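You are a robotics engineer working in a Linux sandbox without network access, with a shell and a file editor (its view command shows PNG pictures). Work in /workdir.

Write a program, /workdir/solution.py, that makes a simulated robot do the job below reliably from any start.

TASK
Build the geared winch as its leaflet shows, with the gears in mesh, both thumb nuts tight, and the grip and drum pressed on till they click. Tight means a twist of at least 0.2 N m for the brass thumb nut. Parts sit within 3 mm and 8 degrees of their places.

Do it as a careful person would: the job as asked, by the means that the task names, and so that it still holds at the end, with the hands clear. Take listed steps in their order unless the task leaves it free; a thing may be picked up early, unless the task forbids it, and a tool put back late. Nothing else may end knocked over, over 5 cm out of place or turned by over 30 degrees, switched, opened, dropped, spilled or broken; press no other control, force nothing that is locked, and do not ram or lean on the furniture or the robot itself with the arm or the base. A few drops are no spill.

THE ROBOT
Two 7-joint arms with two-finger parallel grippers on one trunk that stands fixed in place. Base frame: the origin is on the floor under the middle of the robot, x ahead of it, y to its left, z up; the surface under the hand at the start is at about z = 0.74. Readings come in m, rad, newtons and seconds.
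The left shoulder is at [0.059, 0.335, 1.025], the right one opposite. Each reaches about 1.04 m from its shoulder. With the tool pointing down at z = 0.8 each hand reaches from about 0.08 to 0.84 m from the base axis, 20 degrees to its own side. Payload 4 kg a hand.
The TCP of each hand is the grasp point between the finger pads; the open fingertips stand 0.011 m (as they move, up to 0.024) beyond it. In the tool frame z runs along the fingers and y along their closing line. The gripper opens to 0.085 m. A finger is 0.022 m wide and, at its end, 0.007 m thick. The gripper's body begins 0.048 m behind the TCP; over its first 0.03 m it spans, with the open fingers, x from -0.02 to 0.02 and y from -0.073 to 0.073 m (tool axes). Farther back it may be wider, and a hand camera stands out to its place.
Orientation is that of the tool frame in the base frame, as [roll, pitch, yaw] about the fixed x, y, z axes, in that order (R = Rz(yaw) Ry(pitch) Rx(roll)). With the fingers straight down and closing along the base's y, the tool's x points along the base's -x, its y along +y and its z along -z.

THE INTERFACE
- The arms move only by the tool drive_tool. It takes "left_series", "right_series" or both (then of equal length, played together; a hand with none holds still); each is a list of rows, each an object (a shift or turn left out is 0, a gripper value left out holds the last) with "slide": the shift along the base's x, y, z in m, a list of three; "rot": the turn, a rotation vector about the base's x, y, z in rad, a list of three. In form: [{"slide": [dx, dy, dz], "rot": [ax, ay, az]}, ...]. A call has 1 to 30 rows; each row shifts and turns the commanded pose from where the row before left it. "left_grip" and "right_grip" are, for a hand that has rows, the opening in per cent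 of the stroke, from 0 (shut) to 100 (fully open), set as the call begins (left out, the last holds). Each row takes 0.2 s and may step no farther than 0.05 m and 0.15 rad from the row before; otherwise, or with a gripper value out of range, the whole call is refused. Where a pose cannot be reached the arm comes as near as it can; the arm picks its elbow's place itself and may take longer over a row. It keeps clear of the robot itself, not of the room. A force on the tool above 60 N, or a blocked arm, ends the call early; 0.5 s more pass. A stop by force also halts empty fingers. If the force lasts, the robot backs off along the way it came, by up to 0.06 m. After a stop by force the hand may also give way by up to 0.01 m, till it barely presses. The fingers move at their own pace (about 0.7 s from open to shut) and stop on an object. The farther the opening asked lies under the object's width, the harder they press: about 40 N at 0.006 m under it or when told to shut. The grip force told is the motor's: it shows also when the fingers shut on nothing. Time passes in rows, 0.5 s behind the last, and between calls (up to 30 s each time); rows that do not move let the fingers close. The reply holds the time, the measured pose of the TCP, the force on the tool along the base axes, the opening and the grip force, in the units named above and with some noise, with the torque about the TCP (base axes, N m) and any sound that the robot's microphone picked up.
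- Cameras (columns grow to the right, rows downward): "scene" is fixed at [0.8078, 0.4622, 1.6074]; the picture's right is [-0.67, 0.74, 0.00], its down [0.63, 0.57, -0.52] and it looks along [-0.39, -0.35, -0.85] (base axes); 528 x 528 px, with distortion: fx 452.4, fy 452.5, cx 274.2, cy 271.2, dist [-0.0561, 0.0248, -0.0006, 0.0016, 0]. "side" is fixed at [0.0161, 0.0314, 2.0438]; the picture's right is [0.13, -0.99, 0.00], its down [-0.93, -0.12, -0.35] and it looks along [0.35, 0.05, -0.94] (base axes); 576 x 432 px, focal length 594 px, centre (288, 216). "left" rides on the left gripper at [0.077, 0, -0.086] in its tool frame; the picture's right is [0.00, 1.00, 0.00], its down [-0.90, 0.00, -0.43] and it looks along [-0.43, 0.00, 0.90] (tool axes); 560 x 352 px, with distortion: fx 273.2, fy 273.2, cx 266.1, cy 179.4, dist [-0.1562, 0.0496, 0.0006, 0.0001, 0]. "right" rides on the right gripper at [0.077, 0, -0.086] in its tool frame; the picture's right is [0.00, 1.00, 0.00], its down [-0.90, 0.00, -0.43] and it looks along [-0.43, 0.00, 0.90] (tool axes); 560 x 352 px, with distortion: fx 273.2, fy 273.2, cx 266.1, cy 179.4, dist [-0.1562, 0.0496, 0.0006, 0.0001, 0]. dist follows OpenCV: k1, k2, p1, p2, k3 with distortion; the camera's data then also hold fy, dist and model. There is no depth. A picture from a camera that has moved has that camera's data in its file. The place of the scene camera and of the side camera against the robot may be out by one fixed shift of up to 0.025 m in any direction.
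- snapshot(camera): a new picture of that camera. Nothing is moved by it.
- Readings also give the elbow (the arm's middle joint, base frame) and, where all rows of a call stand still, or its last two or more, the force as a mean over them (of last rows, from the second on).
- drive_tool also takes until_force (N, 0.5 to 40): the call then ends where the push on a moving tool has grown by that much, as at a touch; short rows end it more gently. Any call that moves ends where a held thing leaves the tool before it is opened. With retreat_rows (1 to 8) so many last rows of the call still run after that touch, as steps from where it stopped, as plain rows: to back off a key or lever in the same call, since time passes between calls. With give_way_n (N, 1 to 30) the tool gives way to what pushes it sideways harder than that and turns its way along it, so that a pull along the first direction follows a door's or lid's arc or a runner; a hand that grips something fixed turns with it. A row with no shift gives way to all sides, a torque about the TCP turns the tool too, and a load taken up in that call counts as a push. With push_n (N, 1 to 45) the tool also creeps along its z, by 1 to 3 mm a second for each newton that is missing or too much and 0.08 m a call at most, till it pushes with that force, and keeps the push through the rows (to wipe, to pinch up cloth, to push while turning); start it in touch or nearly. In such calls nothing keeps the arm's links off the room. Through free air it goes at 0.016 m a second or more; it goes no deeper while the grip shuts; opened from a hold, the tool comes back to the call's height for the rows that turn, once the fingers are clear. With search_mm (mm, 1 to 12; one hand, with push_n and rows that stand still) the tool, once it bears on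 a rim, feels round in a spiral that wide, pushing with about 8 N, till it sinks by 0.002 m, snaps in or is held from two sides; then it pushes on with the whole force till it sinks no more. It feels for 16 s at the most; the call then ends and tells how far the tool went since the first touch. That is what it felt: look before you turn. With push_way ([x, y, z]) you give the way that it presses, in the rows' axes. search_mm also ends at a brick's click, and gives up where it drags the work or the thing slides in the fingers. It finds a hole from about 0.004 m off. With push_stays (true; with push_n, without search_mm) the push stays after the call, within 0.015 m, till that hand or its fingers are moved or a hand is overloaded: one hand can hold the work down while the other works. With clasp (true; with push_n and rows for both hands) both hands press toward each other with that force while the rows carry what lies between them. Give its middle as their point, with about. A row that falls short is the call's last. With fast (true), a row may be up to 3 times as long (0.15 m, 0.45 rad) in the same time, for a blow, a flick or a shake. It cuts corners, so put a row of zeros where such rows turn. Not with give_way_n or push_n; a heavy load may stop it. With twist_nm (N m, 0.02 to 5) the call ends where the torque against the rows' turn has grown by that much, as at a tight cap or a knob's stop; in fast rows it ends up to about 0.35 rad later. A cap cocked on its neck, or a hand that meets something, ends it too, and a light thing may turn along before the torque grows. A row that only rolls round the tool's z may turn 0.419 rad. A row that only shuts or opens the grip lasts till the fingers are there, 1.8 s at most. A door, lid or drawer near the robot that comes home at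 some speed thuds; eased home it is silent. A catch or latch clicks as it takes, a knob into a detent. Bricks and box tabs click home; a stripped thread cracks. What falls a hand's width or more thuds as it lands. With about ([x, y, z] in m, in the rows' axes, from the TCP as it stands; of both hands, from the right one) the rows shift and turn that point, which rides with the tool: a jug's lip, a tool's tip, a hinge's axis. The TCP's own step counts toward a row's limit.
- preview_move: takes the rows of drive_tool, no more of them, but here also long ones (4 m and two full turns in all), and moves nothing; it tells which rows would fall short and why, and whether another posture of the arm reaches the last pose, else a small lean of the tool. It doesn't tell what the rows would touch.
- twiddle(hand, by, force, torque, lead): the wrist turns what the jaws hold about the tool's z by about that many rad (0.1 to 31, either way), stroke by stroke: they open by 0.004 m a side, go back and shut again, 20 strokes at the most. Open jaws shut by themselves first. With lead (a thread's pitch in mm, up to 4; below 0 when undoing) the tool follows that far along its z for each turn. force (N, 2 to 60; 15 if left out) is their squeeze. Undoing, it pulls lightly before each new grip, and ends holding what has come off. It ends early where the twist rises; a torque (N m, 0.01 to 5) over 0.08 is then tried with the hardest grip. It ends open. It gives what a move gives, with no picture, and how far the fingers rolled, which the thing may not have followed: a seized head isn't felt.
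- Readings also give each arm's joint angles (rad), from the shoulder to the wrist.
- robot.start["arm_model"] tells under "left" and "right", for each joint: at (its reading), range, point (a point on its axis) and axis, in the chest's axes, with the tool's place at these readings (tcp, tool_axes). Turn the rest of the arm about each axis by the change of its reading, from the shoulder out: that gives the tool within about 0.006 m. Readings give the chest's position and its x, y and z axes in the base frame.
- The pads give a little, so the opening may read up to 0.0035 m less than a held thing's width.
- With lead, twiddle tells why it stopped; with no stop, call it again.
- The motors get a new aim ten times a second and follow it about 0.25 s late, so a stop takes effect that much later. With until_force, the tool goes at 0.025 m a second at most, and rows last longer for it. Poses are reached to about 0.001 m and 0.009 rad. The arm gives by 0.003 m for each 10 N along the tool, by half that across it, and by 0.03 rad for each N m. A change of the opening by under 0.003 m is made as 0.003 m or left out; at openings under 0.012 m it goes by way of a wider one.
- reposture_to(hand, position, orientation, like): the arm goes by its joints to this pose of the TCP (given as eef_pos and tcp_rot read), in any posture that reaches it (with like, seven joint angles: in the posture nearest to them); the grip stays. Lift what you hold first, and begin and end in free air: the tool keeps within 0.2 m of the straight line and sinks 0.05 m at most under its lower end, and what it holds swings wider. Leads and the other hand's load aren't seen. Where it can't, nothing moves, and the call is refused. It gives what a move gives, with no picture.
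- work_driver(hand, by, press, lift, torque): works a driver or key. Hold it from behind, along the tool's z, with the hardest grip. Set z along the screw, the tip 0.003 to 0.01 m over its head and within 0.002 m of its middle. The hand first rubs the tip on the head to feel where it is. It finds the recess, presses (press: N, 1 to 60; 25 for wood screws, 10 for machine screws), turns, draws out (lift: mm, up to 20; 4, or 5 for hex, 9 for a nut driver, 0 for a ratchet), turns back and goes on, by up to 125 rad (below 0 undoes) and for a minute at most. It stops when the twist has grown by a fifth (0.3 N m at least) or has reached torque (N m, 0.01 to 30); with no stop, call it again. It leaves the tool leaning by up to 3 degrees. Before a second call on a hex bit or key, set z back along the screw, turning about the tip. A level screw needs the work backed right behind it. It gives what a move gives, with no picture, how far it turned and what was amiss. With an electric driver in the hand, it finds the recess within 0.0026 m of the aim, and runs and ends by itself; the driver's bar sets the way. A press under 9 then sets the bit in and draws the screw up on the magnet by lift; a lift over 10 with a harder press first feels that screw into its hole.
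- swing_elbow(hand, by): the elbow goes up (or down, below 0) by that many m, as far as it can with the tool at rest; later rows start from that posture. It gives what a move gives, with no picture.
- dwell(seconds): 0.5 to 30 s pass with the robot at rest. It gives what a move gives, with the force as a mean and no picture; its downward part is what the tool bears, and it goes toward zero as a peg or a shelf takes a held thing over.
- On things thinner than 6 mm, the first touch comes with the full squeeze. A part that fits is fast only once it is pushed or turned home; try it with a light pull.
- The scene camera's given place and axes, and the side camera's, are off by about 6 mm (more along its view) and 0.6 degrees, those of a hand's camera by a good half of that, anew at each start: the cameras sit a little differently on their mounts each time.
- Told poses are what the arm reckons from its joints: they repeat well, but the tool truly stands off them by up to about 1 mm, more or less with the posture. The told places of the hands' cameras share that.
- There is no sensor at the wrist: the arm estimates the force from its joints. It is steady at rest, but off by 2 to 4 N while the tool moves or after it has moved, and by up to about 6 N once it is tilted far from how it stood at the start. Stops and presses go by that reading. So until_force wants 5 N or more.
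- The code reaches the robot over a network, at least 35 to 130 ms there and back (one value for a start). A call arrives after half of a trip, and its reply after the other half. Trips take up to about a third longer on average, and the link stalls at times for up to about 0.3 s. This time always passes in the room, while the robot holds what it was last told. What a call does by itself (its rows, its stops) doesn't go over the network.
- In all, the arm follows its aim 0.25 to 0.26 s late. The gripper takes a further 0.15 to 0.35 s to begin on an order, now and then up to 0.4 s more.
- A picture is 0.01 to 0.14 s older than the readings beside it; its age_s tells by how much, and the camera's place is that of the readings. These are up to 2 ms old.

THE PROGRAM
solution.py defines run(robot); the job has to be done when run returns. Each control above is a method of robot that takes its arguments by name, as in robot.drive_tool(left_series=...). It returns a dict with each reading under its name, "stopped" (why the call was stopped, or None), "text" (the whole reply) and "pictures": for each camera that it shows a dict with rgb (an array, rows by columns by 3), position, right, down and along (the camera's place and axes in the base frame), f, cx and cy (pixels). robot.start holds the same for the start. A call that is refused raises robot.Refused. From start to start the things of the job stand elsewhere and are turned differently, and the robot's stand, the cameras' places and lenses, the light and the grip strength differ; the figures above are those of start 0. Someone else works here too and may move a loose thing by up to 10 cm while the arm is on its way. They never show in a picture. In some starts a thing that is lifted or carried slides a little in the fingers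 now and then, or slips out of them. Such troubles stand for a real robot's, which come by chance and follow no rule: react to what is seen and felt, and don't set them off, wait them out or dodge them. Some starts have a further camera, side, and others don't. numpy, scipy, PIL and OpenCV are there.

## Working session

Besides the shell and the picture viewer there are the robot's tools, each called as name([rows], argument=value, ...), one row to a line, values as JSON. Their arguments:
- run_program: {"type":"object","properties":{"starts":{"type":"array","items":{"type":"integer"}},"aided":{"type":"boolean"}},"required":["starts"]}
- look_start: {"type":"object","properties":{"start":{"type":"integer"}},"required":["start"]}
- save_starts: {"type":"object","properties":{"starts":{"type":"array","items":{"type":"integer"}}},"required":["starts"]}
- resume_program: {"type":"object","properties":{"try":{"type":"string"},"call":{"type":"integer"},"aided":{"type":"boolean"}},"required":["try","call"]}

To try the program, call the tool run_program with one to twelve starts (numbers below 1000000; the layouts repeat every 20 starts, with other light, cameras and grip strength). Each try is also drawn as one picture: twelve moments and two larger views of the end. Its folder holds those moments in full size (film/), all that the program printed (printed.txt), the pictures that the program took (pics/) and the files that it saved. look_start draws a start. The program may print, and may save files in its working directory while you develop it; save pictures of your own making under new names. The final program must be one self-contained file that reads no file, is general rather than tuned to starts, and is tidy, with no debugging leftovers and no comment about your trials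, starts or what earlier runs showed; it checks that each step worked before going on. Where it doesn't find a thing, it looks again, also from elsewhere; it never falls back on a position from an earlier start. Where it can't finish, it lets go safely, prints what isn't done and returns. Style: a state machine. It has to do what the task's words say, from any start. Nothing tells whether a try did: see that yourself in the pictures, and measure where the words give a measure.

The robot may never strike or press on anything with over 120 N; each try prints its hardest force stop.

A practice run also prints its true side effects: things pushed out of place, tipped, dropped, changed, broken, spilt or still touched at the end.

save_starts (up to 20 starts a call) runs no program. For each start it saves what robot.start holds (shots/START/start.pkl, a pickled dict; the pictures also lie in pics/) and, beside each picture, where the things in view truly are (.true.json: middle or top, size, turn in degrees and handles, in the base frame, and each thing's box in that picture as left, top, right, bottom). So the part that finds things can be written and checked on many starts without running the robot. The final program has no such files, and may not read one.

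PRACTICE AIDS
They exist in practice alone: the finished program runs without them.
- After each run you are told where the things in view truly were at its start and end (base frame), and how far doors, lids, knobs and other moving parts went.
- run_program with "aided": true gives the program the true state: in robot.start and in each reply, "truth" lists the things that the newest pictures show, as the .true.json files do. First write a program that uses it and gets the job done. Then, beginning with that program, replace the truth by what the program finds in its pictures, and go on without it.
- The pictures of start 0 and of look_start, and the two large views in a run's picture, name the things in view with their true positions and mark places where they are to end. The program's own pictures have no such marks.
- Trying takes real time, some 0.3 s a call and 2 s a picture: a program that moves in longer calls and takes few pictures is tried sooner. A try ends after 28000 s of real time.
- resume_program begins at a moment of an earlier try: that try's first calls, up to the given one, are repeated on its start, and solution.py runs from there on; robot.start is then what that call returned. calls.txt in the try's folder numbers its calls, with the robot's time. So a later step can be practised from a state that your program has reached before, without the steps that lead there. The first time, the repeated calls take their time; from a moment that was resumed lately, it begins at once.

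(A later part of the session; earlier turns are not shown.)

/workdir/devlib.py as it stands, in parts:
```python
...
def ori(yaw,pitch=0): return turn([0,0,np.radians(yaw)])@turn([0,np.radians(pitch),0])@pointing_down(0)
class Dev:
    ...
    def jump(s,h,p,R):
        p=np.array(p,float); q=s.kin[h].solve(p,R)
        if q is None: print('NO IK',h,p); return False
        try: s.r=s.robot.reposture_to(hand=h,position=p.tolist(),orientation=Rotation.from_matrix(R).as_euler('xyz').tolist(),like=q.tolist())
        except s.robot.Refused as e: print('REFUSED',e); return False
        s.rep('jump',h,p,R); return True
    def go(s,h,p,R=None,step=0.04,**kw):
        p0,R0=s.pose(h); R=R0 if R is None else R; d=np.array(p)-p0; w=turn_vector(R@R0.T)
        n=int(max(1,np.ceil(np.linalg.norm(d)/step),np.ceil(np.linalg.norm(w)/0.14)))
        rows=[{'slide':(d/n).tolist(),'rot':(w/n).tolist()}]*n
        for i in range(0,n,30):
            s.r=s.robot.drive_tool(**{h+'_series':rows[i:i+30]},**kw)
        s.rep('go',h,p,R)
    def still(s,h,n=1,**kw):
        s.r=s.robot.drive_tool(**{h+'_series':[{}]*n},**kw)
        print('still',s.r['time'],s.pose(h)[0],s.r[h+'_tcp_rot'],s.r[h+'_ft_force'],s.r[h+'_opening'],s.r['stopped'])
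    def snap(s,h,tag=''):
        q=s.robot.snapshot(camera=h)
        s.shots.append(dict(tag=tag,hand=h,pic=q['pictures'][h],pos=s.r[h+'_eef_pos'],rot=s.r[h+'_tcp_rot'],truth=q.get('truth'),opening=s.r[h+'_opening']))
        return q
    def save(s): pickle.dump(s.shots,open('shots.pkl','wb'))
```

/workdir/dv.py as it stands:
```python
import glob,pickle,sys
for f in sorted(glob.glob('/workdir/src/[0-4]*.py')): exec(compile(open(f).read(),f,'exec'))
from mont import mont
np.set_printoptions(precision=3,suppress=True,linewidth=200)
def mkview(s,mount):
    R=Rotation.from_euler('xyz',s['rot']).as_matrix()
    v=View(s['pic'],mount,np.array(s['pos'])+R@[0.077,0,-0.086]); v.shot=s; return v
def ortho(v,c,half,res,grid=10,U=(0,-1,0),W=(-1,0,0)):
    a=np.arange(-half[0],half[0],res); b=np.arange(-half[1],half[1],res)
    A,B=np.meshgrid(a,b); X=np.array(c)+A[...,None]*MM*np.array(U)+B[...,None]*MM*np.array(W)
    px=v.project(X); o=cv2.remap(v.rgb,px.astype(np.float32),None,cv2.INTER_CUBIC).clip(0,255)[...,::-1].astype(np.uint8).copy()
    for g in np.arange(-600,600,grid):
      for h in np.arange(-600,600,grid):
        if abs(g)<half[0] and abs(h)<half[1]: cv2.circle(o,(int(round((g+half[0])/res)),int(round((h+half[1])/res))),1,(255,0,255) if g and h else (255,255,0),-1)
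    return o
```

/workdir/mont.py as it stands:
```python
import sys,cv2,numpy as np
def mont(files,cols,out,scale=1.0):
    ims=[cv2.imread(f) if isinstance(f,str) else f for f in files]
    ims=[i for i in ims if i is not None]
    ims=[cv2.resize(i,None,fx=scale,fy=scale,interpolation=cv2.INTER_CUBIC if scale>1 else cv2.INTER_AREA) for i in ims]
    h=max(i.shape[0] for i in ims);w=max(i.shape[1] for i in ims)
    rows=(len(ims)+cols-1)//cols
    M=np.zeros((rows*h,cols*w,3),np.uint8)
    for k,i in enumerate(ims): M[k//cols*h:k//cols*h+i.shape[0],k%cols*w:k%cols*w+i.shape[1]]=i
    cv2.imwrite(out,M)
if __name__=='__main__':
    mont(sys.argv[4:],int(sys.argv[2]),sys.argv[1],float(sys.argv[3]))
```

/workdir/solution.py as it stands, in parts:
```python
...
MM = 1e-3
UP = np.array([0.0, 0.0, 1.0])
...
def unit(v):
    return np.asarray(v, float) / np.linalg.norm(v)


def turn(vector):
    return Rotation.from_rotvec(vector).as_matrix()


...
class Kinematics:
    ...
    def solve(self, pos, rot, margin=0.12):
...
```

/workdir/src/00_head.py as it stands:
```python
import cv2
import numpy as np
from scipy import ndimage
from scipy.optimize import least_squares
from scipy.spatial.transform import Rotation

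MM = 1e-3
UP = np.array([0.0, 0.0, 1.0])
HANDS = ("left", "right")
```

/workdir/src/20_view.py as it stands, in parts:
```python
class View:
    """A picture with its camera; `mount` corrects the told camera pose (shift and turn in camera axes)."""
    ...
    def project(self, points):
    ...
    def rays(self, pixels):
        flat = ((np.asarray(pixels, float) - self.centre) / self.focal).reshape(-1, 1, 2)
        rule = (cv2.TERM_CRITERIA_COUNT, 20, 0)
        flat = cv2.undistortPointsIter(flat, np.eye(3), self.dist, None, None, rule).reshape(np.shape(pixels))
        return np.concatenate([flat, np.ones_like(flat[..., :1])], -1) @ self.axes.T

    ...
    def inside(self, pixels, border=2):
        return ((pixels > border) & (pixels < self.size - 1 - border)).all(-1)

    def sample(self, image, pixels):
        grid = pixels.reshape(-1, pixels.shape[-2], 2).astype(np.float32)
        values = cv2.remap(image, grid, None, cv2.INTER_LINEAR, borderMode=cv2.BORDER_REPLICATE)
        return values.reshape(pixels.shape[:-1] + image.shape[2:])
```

View /workdir/v/a.png

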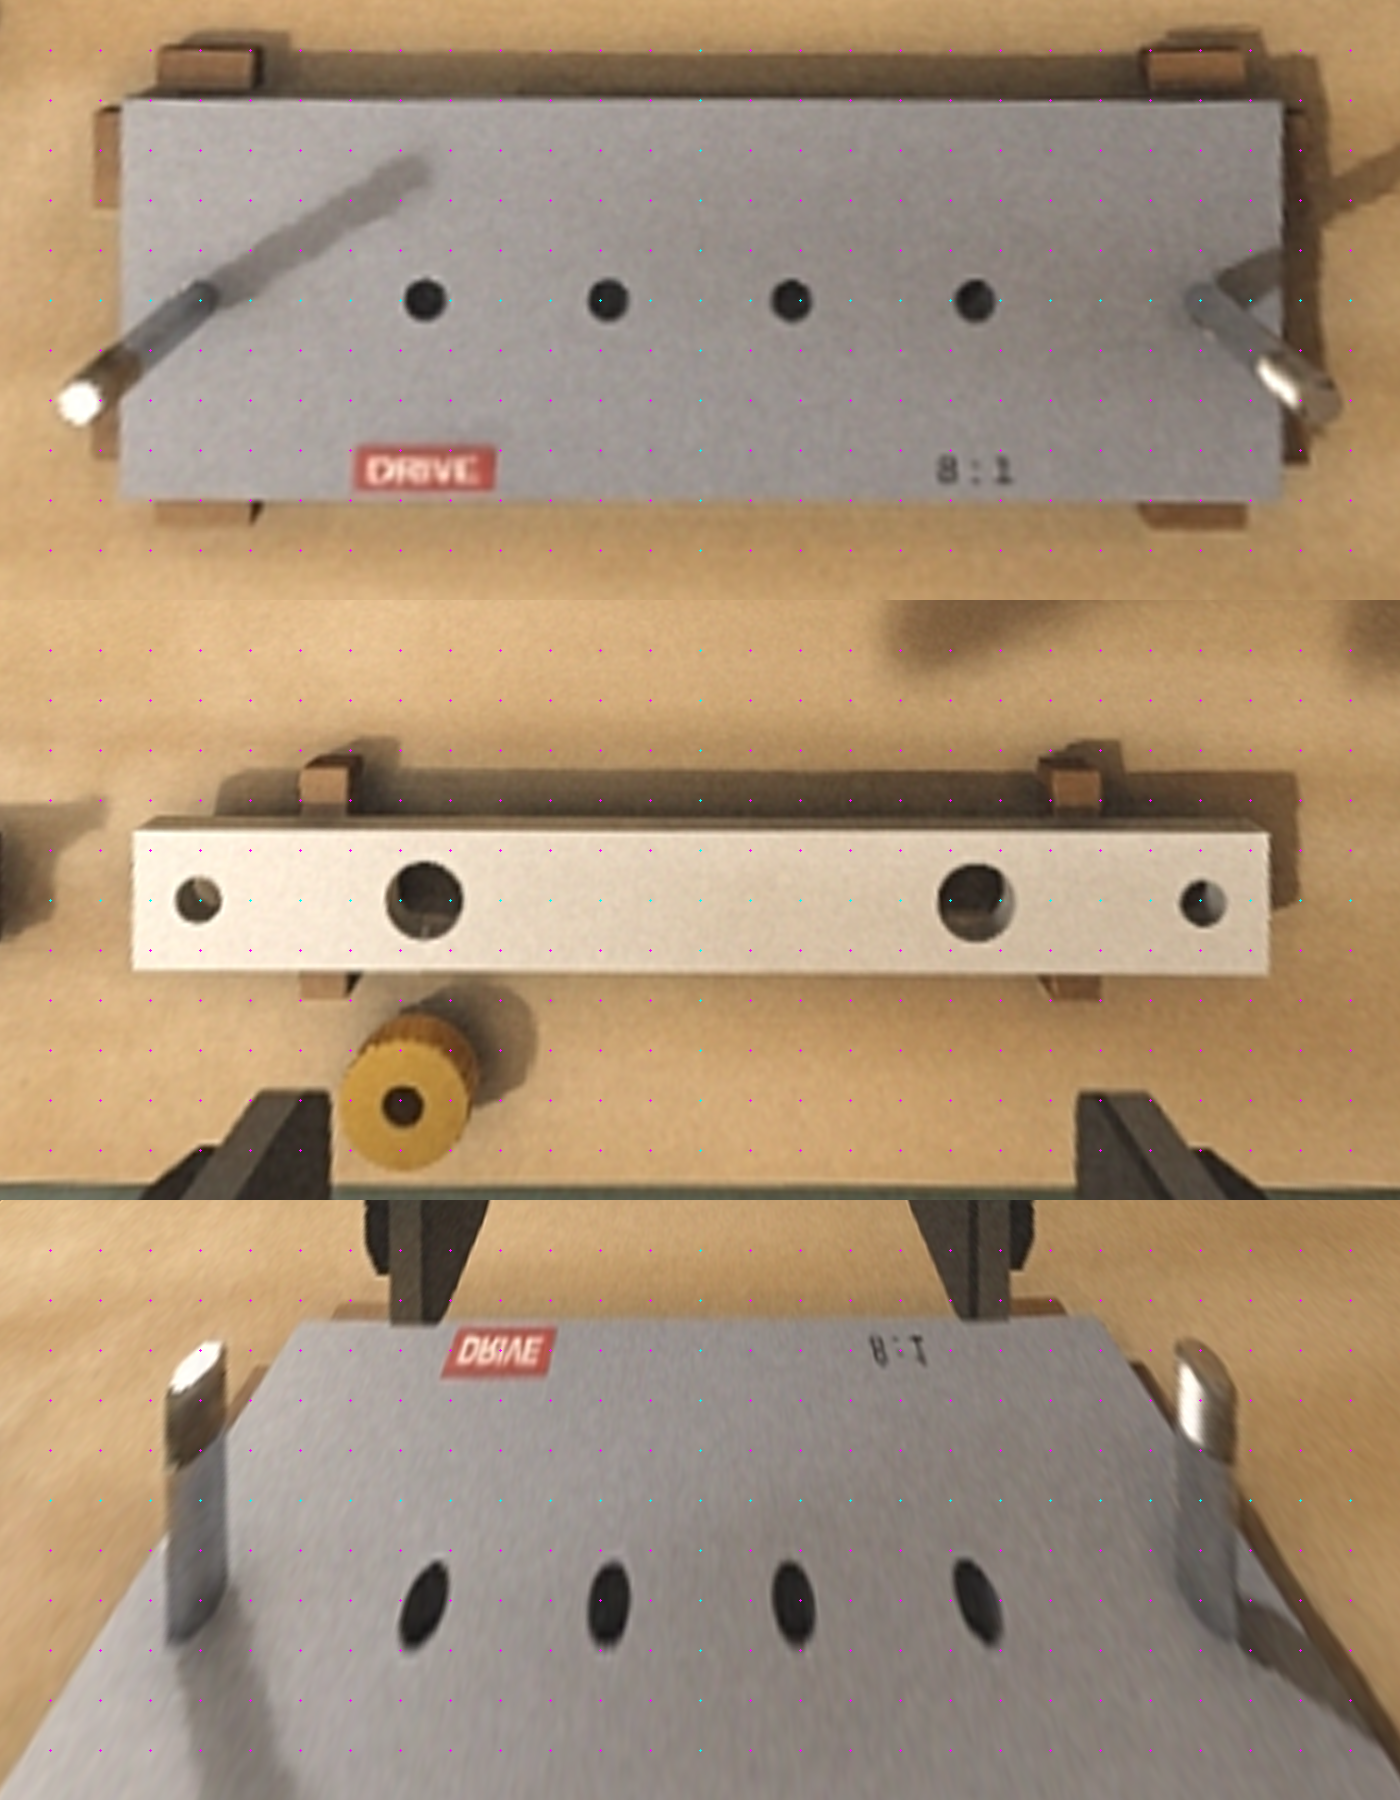

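```bash
cd /workdir
cat > src/30_solid.py <<'E'


class Pose:
    def __init__(self, pos, rot=np.eye(3)):
        self.pos, self.rot = np.array(pos, float), rot

    def __matmul__(self, other):
        return Pose(self.apply(other.pos), self.rot @ other.rot)

    def apply(self, points):
        return np.asarray(points) @ self.rot.T + self.pos

    def inverse(self):
        return Pose(-self.pos @ self.rot, self.rot.T)

    def shifted(self, shift):
        return Pose(self.pos + shift, self.rot)

    @property
    def axis(self):
        return self.rot[:, 2]

    @property
    def tilt(self):
        return np.arccos(np.clip(self.axis[2], -1, 1))

    @property
    def heading(self):
        return np.arctan2(self.rot[1, 0] - self.rot[0, 1], self.rot[0, 0] + self.rot[1, 1])


def circle(radius, z, count, centre=(0.0, 0.0)):
    """Points and tangents of a level circle."""
    angle = (np.arange(count) + 0.5) * 2 * np.pi / count
    cos, sin, one = np.cos(angle), np.sin(angle), np.ones(count)
    return np.c_[centre[0] + radius * cos, centre[1] + radius * sin, z * one], np.c_[-sin, cos, 0 * one]


def line(start, end, count):
    start, end = np.array(start, float), np.array(end, float)
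    return start + np.outer((np.arange(count) + 0.5) / count, end - start), np.tile(unit(end - start), (count, 1))


def joined(pieces):
    return tuple(np.concatenate(column) for column in zip(*pieces))


def tooth_outline(radius, z, teeth):
    """Points and tangents on the flanks and tips of a gear with a tooth on its x axis."""
    tooth = np.array([[-3.0, -1.62, 1, 0.05], [-1.1, -1.1, 1, 0.45], [0, 0, 0, 1], [-1.1, 1.1, -1, 0.45],
                      [-3.0, 1.62, -1, 0.05]])
    points = np.c_[radius + tooth[:, 0] * MM, tooth[:, 1] * MM, np.full(5, z)]
    tangents = np.array([unit([a, b, 0]) for a, b in tooth[:, 2:]])
    spins = [turn(UP * 2 * np.pi * k / teeth) for k in range(teeth)]
    return joined((points @ spin.T, tangents @ spin.T) for spin in spins)


class Solid:
    """A round part: discs (bottom, top, radius, teeth) in mm, stacked on the z axis from its foot."""

    def __init__(self, discs, bore=0.0, reversible=False):
        self.discs = [(low * MM, high * MM, radius * MM, teeth) for low, high, radius, teeth in discs]
        self.bore, self.reversible = bore * MM, reversible
        self.height = self.discs[-1][1]
        self.radius = max(disc[2] for disc in self.discs)
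        self.teeth = min((disc[3] for disc in self.discs if disc[3]), default=0)
        rims = []
        for low, high, radius, teeth in self.discs:
            if teeth:
                rims.append(tooth_outline(radius, high, teeth))
            else:
                rims += [circle(radius, z, int(14 + 2 * radius / MM)) for z in (low, high)]
        if bore:
            rims += [circle(self.bore, z, 24) for z in (0.0, self.height)]
        self.rims = joined(rims)
        self.hull = np.concatenate([circle(radius, z, 32)[0] for low, high, radius, _ in self.discs
                                    for z in np.linspace(low, high, 2 + int((high - low) / (3 * MM)))])

    def hides(self, points, eye):
        """Which of the points the part itself covers, seen from the eye."""
        way = eye - points
        way[:, 2] += 1e-9
        hidden = np.zeros(len(points), bool)
        nearest = -(points[:, :2] * way[:, :2]).sum(1) / ((way[:, :2] ** 2).sum(1) + 1e-12)
        for low, high, radius, teeth in self.discs:
            ends = np.sort([(z - points[:, 2]) / way[:, 2] for z in (low + 0.05 * MM, high - 0.05 * MM)], axis=0)
            at = np.clip(nearest, np.maximum(ends[0], 0), ends[1])
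            gap = np.linalg.norm(points[:, :2] + at[:, None] * way[:, :2], axis=1)
            hidden |= (ends[1] > 0) & (gap < radius - (0.5 if teeth else 0.02) * MM)
        return hidden

    def contour(self, eye):
        """Points and tangents of the edges that an eye in the part's axes sees."""
        pieces = [self.rims]
        bearing, distance = np.arctan2(eye[1], eye[0]), np.hypot(eye[0], eye[1])
        for low, high, radius, teeth in self.discs:
            if not teeth and distance > 1.5 * radius:
                count = int((high - low) * distance / np.linalg.norm(eye) / (1.3 * MM))
                for angle in bearing + np.array([-1, 1]) * np.arccos(radius / distance) if count else ():
                    side = radius * np.array([np.cos(angle), np.sin(angle), 0])
                    pieces.append(line(side + UP * low, side + UP * high, count))
        points, tangents = joined(pieces)
        seen = ~self.hides(points, eye)
        return points[seen], tangents[seen]


class Sheet:
    """A flat face with round holes (y, radius) along its middle, in mm; its origin is the face's centre."""

    teeth = 1

    def __init__(self, width, length, holes=(), outline=True):
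        self.half = np.array([width, length]) * MM / 2
        self.holes = np.array([[0, y * MM, 0] for y, _ in holes])
        pieces = [circle(radius * MM, 0.0, 32, (0, y * MM)) for y, radius in holes]
        corners = np.array([[1, 1, 0], [-1, 1, 0], [-1, -1, 0], [1, -1, 0]]) * [*self.half, 0]
        if outline:
            pieces += [line(a, b, int(np.linalg.norm(a - b) / (5 * MM))) for a, b in zip(corners, np.roll(corners, 1, 0))]
        self.edges = joined(pieces)

    def contour(self, eye):
        return self.edges


def edges_in(view, shape, pose):
    """The shape's visible edge points in the room, their pixels and their normals in the picture."""
    points, tangents = shape.contour(pose.inverse().apply(view.pos))
    points = pose.apply(points)
    pixels = view.project(points)
    along = view.project(points + tangents @ pose.rot.T * 0.2 * MM) - pixels
    normals = along[:, ::-1] * [1, -1] / (np.linalg.norm(along, axis=1, keepdims=True) + 1e-9)
    seen = view.inside(pixels)
    return points[seen], pixels[seen], normals[seen]


def pixel_slopes(view, points):
    """How each point's pixel moves per metre along the base axes."""
    steps = np.eye(3) * 0.1 * MM
    return np.stack([view.project(points + s) - view.project(points - s) for s in steps], -1) / (0.2 * MM)


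def nearest_edges(view, pixels, normals, reach):
    """Offset along each normal to the likeliest edge within reach (pixels), and how clear it is (0 to 1)."""
    offsets = np.arange(-reach - 1, reach + 1.01, 0.5)
    colours = view.sample(view.smooth, pixels[:, None] + normals[:, None] * offsets[:, None])
    slope = np.linalg.norm(colours[:, 2:] - colours[:, :-2], axis=-1)
    before, here, after = slope[:, :-2], slope[:, 1:-1], slope[:, 2:]
    contrast = here / (colours[:, 2:-2].mean(-1) + 40)
    clear = contrast**2 / (contrast**2 + 0.09**2) * ((here >= before) & (here >= after))
    best = (np.sqrt(contrast) * clear * np.exp(-0.5 * (offsets[2:-2] / (0.6 * reach)) ** 2)).argmax(1)
    pick = (np.arange(len(best)), best)
    bend = np.minimum(before[pick] - 2 * here[pick] + after[pick], -1e-6)
    return offsets[2:-2][best] + np.clip(0.25 * (before[pick] - after[pick]) / bend, -0.3, 0.3), clear[pick]


def fit(shape, views, pose, slack, reaches=(3, 2, 2, 1.5, 1.5, 1.5)):
    """Move a pose until the shape's edges lie on the pictures' edges; returns it with the share that do.

    slack: how far it may stray, as shifts along and turns about the base axes.
    """
    moved, match = np.zeros(6), 0.0
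    for reach in reaches:
        rows, offsets, clear = [], [], []
        for view in views:
            points, pixels, normals = edges_in(view, shape, pose)
            if len(points):
                pull = np.einsum("ni,nij->nj", normals, pixel_slopes(view, points))
                rows.append(np.c_[pull, np.cross(points - pose.pos, pull)])
                for column, values in zip((offsets, clear), nearest_edges(view, pixels, normals, reach)):
                    column.append(values)
        if not rows:
            return pose, 0.0
        rows, offsets, clear = map(np.concatenate, (rows, offsets, clear))
        stiffness = np.diag(1 / np.asarray(slack, float) ** 2)
        if not shape.teeth:
            stiffness[3:, 3:] += 1e4 * np.outer(pose.axis, pose.axis)
        step = np.zeros(6)
        for _ in range(4):
            miss = offsets - rows @ step
            weight = clear / (1 + (miss / (0.3 * reach)) ** 2) ** 2
            step = np.linalg.solve(rows.T @ (rows * weight[:, None]) + stiffness,
                                   rows.T @ (weight * offsets) - stiffness @ moved)
        moved += step
        pose = Pose(pose.pos + step[:3], turn(step[3:]) @ pose.rot)
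        match = np.mean(clear * np.exp(-0.5 * ((offsets - rows @ step) / 0.6) ** 2))
    return pose, match
E
cat >> dv.py <<'E'
def overlay(v,items,c,half=50,scale=4):
    px=v.project(np.array(c)); 
    A=np.array([[scale,0,(half-px[0])*scale],[0,scale,(half-px[1])*scale]])
    o=cv2.warpAffine(v.rgb,A,(int(2*half*scale),)*2,flags=cv2.INTER_CUBIC).clip(0,255)[...,::-1].astype(np.uint8).copy()
    for sh,po in items:
        for p in edges_in(v,sh,po)[1]:
            q=A@[p[0],p[1],1]; cv2.circle(o,(int(q[0]*16),int(q[1]*16)),14,(255,0,255) ,-1,cv2.LINE_AA,4)
    return o
E
cat > t_dims.py <<'E'
exec(open('/workdir/dv.py').read())
S=pickle.load(open('runs/004_start0/shots.pkl','rb')); M=pickle.load(open('mount4.pkl','rb'))
V=[mkview(s,M[s['hand'],'tcp']) for s in S]
G=Solid([(0,8,25.7,24),(8,17,13.9,12)],4.3)
cases=[('green',G,[0.571,-0.133],range(36,40)),('blue',G,[0.428,-0.079],range(40,44)),
('yellow',Solid([(0,8,25.7,24),(8,22,7,0),(22,32,5,0)]),[0.501,-0.24],range(44,48)),
('grip',Solid([(0,16,15,0)]),[0.409,-0.21],range(48,52)),
('drum',Solid([(0,3,16,0),(3,19,10,0),(19,22,16,0)]),[0.345,-0.097],range(52,56)),
('pinion',Solid([(0,8,13.9,12),(8,40,7,0),(40,50,5,0)]),[0.635,0.001],[56,57,58,31]),]
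ims=[]
for n,sh,xy,idx in cases:
    vs=[V[i] for i in idx]; best=None
    inits=[(ph,0,0) for ph in np.arange(0,30,3)] if sh.teeth else [(0,a,b) for a in(-6,0,6) for b in (-6,0,6)]
    for ph,a,b in inits:
        p,m=fit(sh,vs,Pose([xy[0]-0.001+a*MM,xy[1]+b*MM,0.749],turn(UP*np.radians(ph))),[.005,.005,.0003,.001,.001,.2],(4,4,3,3,2,2,1.5,1.5))
        if best is None or m>best[1]: best=p,m
    p,m=best; print(n,p.pos*1e3,np.degrees(p.heading)%30,m)
    ims+=[overlay(v,[(sh,p)],p.pos+UP*sh.height/2,55,4.2) for v in (vs[0],vs[3])]
mont(ims,4,'v/a.png')
E
python3 t_dims.py
```

```text
green [ 569.912 -132.627  748.981] 5.413869548887226 0.48976479144155083
blue [426.92  -78.953 748.86 ] 21.982625004300758 0.5178774306589627
yellow [ 500.143 -239.525  749.028] 13.15235461134412 0.5281312403813708
grip [ 408.059 -209.494  748.739] 2.935117779060521e-06 0.33134242921404466
drum [ 350.058 -103.762  749.017] 1.5828137196315786e-05 0.27774602611882604
pinion [633.959   1.379 748.993] 15.063076515386742 0.35639859359422743
```

View /workdir/v/a.png

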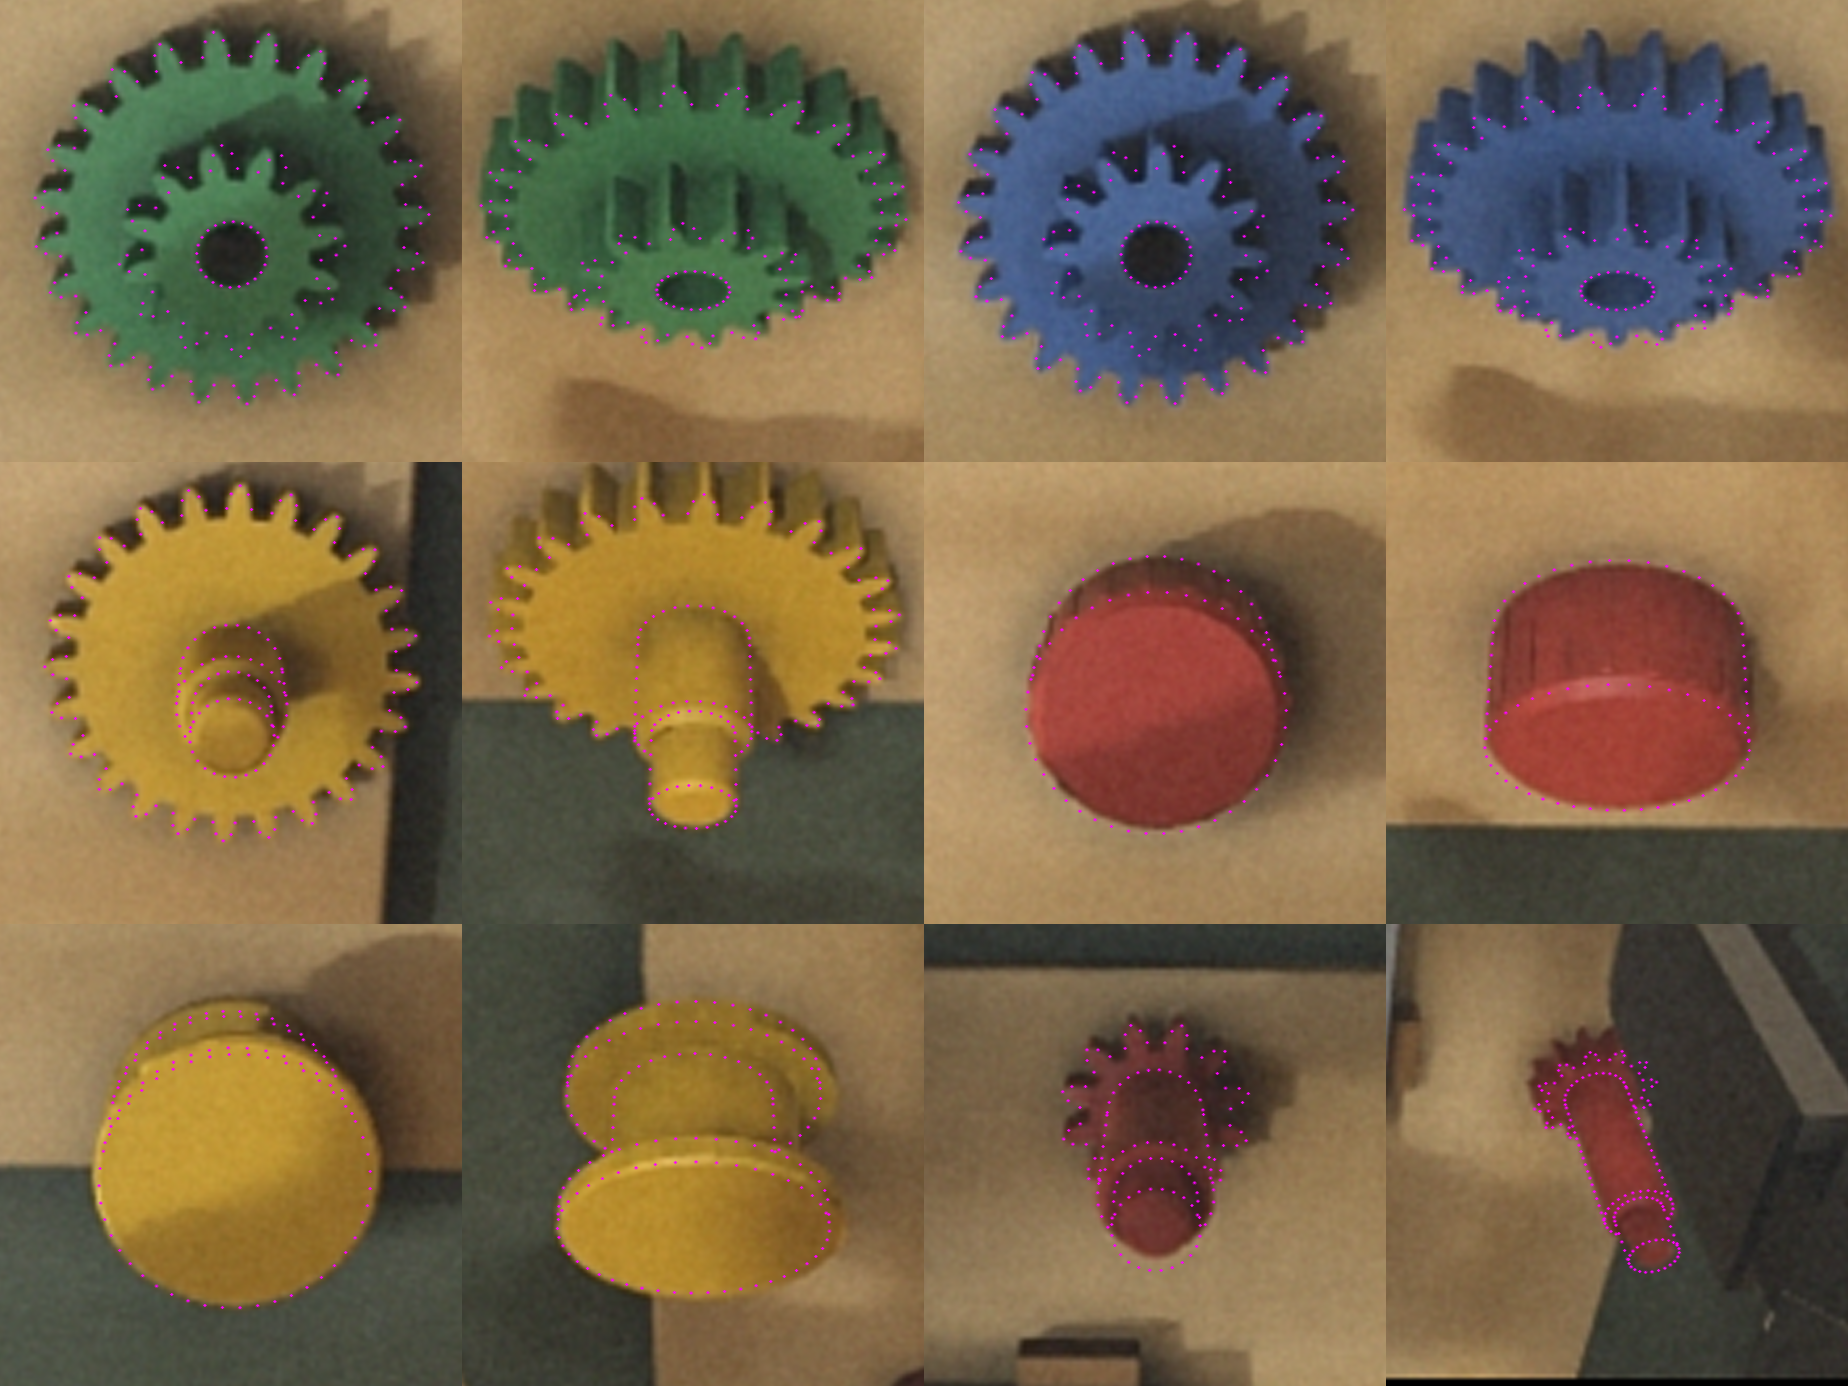

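```bash
cd /workdir; python3 - <<'E'
exec(open('/workdir/dv.py').read())
S=pickle.load(open('runs/004_start0/shots.pkl','rb')); M=pickle.load(open('mount4.pkl','rb'))
V=[mkview(s,M[s['hand'],'tcp']) for s in S]
c=np.array([0.5439,0.1147,0.749])
ims=[ortho(V[i],c,(480,330),0.75,50) for i in (24,1)]
mont(ims,1,'v/a.png')
# leaflet corners from the first run
import json
def load(n):
    p=json.load(open(f'runs/002_start0/pics/{n}.json')); p['rgb']=cv2.imread(f'runs/002_start0/pics/{n}.png')[...,::-1]; return View(p)
k=1904/1716/1.7
def tri(obs):
    A=np.zeros((3,3));b=np.zeros(3)
    for n,(u,v),(col,row) in obs:
        V=load(n); r=unit(V.rays(np.array([u*k-560*col,v*k-352*row]))); P=np.eye(3)-np.outer(r,r); A+=P;b+=P@V.pos
    return np.linalg.solve(A,b)-c*[1,1,0]
print('bottom +y',tri([('003_left',(1325,51),(1,0)),('008_left',(1473,596),(1,1)),('012_left',(1606,1143),(1,2))]))
print('top +y',tri([('006_left',(491,989),(0,1)),('015_left',(822,2051),(0,3))]))
print('bottom -y',tri([('012_left',(918,1175),(1,2)),('015_left',(117,1631),(0,3)),('010_left',(4,1101),(0,2))]))
E
```

```text
bottom +y [0.154 0.115 0.743]
top +y [0.303 0.122 1.001]
bottom -y [ 0.174 -0.308  0.739]
```

View /workdir/v/a.png

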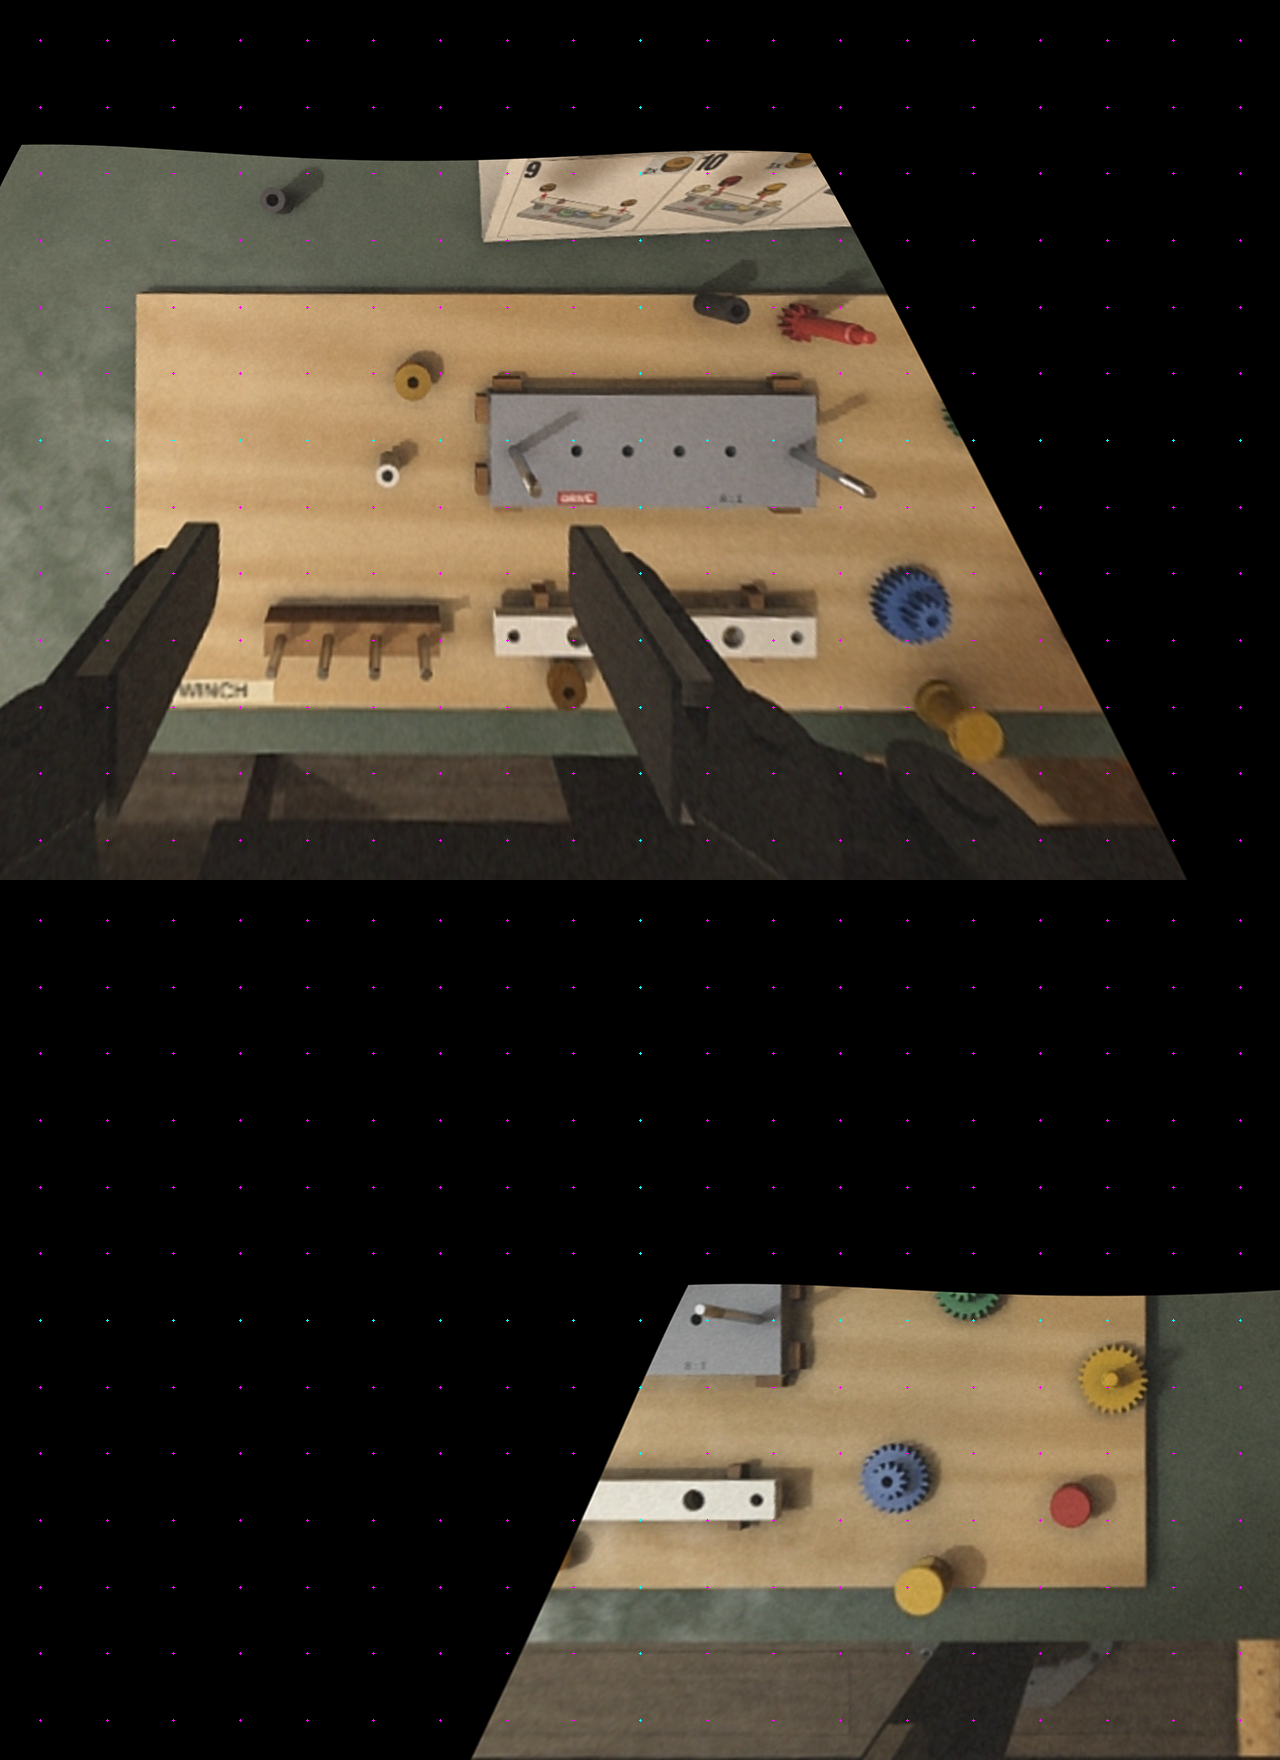

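```bash
cd /workdir
python3 - <<'E'
import json,glob,pickle
TT={}
for s in range(20):
    T={}
    for f in glob.glob(f'/workdir/shots/{s}/pics/*.true.json'):
        for t in json.load(open(f))['things']: T[(t['name'],tuple(t['centre']))]=t
    TT[s]=list(T.values())
pickle.dump(TT,open('/workdir/truth.pkl','wb'))
E
cat src/00_head.py src/10_kin.py devlib.py > solution.py; cat >> solution.py <<'E'
def run(robot):
    d=Dev(robot); T=robot.start['truth']
    b=[t for t in T if t['name']=='winch bridge'][0]['centre']; P=np.array([b[0]+0.13,b[1],0])
    def shot(h,p,R,tag):
        if d.jump(h,p,R): d.still(h); d.snap(h,tag); return True
    def lean(h,p,yaw,back):
        k=d.kin[h]; out=unit((p-k.shoulder)*[1,1,0]); side=np.cross(UP,out)
        for a in (0,10,-10,20,-20,30,-30):
            R=turn(side*np.radians(a))@ori(yaw); q=p-back*R[:,2]
            if k.solve(q,R) is not None: return q,R
    sg={'left':1,'right':-1}
    park=lambda h:lean(h,P+[-0.05,sg[h]*0.36,0.76],180,0.24)
    for h in HANDS: shot(h,*park(h),'park')
    for h in HANDS:
        s=sg[h]; k=d.kin[h]
        c=P+[-0.02,s*0.03,0.763]
        shot(h,*lean(h,c,180,0.16),'plate')
        for y in (180,90,270): shot(h,*lean(h,c,y,0.09),'plate')
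        for off,y,t in (([0,s*0.05,0],180,0),([-0.01,-s*0.03,0],180,20)): shot(h,c+off+UP*0.09,ori(y,t),'plate')
        shot(h,c+UP*0.09,ori(180+s*90,-25),'plate')
        d.jump(h,*lean(h,c,180+s*90,0.16))
        for y,yaw in ((0.11,180+s*90),(0.33,180+s*90),(0.33,180-s*90),(0.11,180-s*90)):
            shot(h,*lean(h,P+[-0.03,s*y,0.76],yaw,0.2),'survey')
        yaws=[180-s*90,180+s*60]
        todo=[t for t in T if t['name'] not in('winch bridge','steel axle') and (t['name'].split()[0] in('red','green','blue','yellow'))==(h=='right')]
        todo.sort(key=lambda t:-(t['tilt']>0)-(t['foot_top_z'][0]<0.745)-np.random.rand()*0.9)
        todo=todo[:4 if h=='left' else 3]+([dict(name='rack',centre=list(P+[-0.135,0.215,0.77]))] if h=='left' else [])
        for t in todo:
            c=np.array(t['centre']); c[2]=0.755
            d.go(h,d.pose(h)[0]*[1,1,0]+UP*max(0.88,d.pose(h)[0][2]))
            ys=yaws if c[0]-P[0]<0.07 else [y if abs(y-180)>80 else 180+np.sign(y-180)*100 for y in yaws]
            l=lean(h,c,ys[0],0.13)
            if l: d.jump(h,*l)
            for y in ys:
                l=lean(h,c,y,0.09)
                if l: shot(h,*l,'close '+t['name']+' %.3f %.3f'%tuple(c[:2]))
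            yaws=yaws[::-1]
        d.go(h,d.pose(h)[0]+[-0.02,0,0.06])
        d.jump(h,*park(h))
    d.save()
E
```

```text
(no output)
```

run_program(starts=[24], aided=true)

```text
start 24: the program ran to its end; ended at 279 s after 142 calls; force stops 0; side effects: none; picture: runs/005_start24/film.png
truly, at the start (base frame, m): steel axle middle [0.51, 0.331, 0.768], turned -90.0 degrees; steel axle middle [0.51, 0.297, 0.768], turned -90.0 degrees; steel axle middle [0.51, 0.263, 0.768], turned -90.0 degrees; steel axle middle [0.51, 0.229, 0.768], turned -90.0 degrees; short spacer middle [0.423, 0.388, 0.744], turned 37.0 degrees; tall spacer middle [0.568, 0.212, 0.758], turned 173.0 degrees; red drive pinion middle [0.73, -0.059, 0.774], turned -16.0 degrees; green double gear middle [0.764, -0.203, 0.755], turned -53.0 degrees; blue double gear middle [0.594, -0.243, 0.757], turned -114.0 degrees; yellow output gear middle [0.489, -0.26, 0.765], turned 152.0 degrees; bridge pillar middle [0.774, 0.054, 0.749], turned 89.0 degrees; bridge pillar middle [0.754, 0.161, 0.763], turned 18.0 degrees; winch bridge middle [0.515, 0.065, 0.761], turned -90.0 degrees; brass thumb nut middle [0.575, 0.456, 0.748], turned 74.0 degrees; brass thumb nut middle [0.787, 0.362, 0.746], turned -35.0 degrees; red drive grip middle [0.466, -0.052, 0.757], turned 0.0 degrees
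truly, at the end (base frame, m): steel axle middle [0.51, 0.331, 0.768], turned -90.0 degrees; steel axle middle [0.51, 0.297, 0.768], turned -90.0 degrees; steel axle middle [0.51, 0.263, 0.768], turned -90.0 degrees; steel axle middle [0.51, 0.229, 0.768], turned -90.0 degrees; short spacer middle [0.423, 0.388, 0.744], turned 37.0 degrees; tall spacer middle [0.568, 0.212, 0.758], turned 173.0 degrees; red drive pinion middle [0.73, -0.059, 0.774], turned -16.0 degrees; green double gear middle [0.764, -0.203, 0.755], turned -53.0 degrees; blue double gear middle [0.594, -0.243, 0.757], turned -114.0 degrees; yellow output gear middle [0.489, -0.26, 0.765], turned 152.0 degrees; bridge pillar middle [0.774, 0.054, 0.749], turned 89.0 degrees; bridge pillar middle [0.754, 0.161, 0.763], turned 18.0 degrees; winch bridge middle [0.515, 0.065, 0.761], turned -90.0 degrees; brass thumb nut middle [0.575, 0.456, 0.748], turned 74.0 degrees; brass thumb nut middle [0.787, 0.362, 0.746], turned -35.0 degrees; red drive grip middle [0.466, -0.052, 0.757], turned 0.0 degrees
.1] [0.178, 0.93, 0.007, 0.929, -0.01, 1.108, 1.403]
jump right 229.9 [ 0.7486 -0.2058  0.8436] err [-0.2195  0.372  -0.1327] [ 0.    -0.001  0.003] None [-0.6, -0.9, -0.4] [0.178, 0.984, 0.005, 0.939, -0.007, 1.042, 1.4]
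still 230.8 [ 0.7483 -0.2054  0.8438] [2.969, -0.031, 1.576] [-0.6, -0.9, -0.3] 0.0851 None
jump right 241.2 [ 0.7486 -0.2058  0.8436] err [-0.3195 -0.128  -0.0327] [-0.002  0.002  0.005] None [-1.1, -1.7, -0.9] [0.195, 0.986, 0.049, 0.935, -0.047, 1.049, -1.892]
still 242.1 [ 0.7483 -0.2059  0.8435] [-2.979, 0.058, -1.735] [-1.2, -1.7, -0.9] 0.0851 None
go right 243.5 [ 0.7483 -0.2059  0.88  ] err [0.6 0.4 1. ] [ 0.001 -0.001 -0.009] None [-1.1, -1.2, 0.3] [0.187, 0.953, 0.026, 0.885, -0.023, 1.131, -1.915]
jump right 246.6 [ 0.489 -0.26   0.885] err [-0.1  0.2 -0.2] [ 0.003 -0.    -0.002] None [-1.3, -1.6, 0.3] [0.169, 0.482, 0.017, 1.792, -0.014, 0.867, -1.194]
jump right 247.8 [ 0.489 -0.26   0.845] err [-0.2 -0.2 -0.3] [ 0.002  0.002 -0.003] None [-2.1, -1.1, 1.2] [0.171, 0.55, 0.019, 1.84, -0.019, 0.754, -1.19]
still 248.6 [ 0.489  -0.2602  0.845 ] [3.141, 0.002, -1.05] [-2.0, -1.1, 1.2] 0.0851 None
jump right 257.1 [ 0.489 -0.26   0.845] err [0.3 0.  0. ] [ 0.    -0.004  0.   ] None [-1.0, -0.5, 1.3] [0.138, 0.548, -0.03, 1.841, 0.023, 0.749, 1.391]
still 257.9 [ 0.4892 -0.2599  0.8449] [3.138, 0.0, 1.571] [-1.0, -0.5, 1.4] 0.0851 None
go right 258.9 [ 0.4892 -0.2599  0.88  ] err [-0.5  0.   0.5] [ 0.002 -0.002 -0.   ] None [-1.8, -0.7, 0.3] [0.133, 0.487, -0.037, 1.803, 0.023, 0.846, 1.391]
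jump right 261.0 [ 0.466 -0.052  0.885] err [ 0.4  0.  -0.5] [-0.002 -0.002  0.   ] None [-1.7, -1.4, -0.9] [0.578, 0.592, -0.035, 1.59, 0.026, 0.96, 0.951]
jump right 262.1 [ 0.466 -0.052  0.845] err [-0.1  0.4 -0.2] [ 0.    -0.002  0.   ] None [-2.8, -0.8, -0.5] [0.606, 0.649, 0.01, 1.637, -0.007, 0.855, 0.979]
still 263.0 [ 0.4661 -0.0517  0.8453] [3.138, 0.0, 1.571] [-2.8, -0.8, -0.4] 0.0851 None
jump right 271.4 [ 0.466 -0.052  0.845] err [-0.3  0.3  0.2] [ 0.004 -0.002  0.002] None [-1.8, -0.6, 0.3] [0.607, 0.646, 0.017, 1.639, -0.016, 0.853, -1.63]
still 272.3 [ 0.4657 -0.0518  0.8452] [-3.138, 0.002, -1.045] [-1.9, -0.6, 0.3] 0.0851 None
go right 273.6 [ 0.4457 -0.0518  0.9052] err [0.1 0.1 0.1] [0. 0. 0.] None [-2.2, -0.8, -0.1] [0.637, 0.527, 0.023, 1.627, -0.014, 0.983, -1.655]
jump right 279.0 [ 0.595 -0.295  1.   ] err [-0.1 -0.3 -0.3] [-0.    -0.004 -0.   ] None [-1.1, -1.3, 0.4] [0.051, 0.574, -0.021, 1.218, 0.012, 1.346, -0.07]
```

```bash
cd /workdir; grep -v '^still' runs/005*/printed.txt | grep -v ' None \[' | head; python3 - <<'E'
import pickle,cv2,glob
from mont import mont
S=pickle.load(open(glob.glob('runs/005*/shots.pkl')[0],'rb'))
print(len(S), S[0]['pic']['f'],S[0]['pic']['cx'],S[0]['pic']['dist'])
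mont([s['pic']['rgb'][...,::-1].copy() for s in S if s['tag'] in('survey','park')]+[s['pic']['rgb'][...,::-1].copy() for s in S if s['tag'].startswith('close')][:6],4,'v/a.png',0.85)
E
```

```text
40 273.2 266.1 [-1.562e-01  4.960e-02  6.000e-04  1.000e-04  0.000e+00]
```

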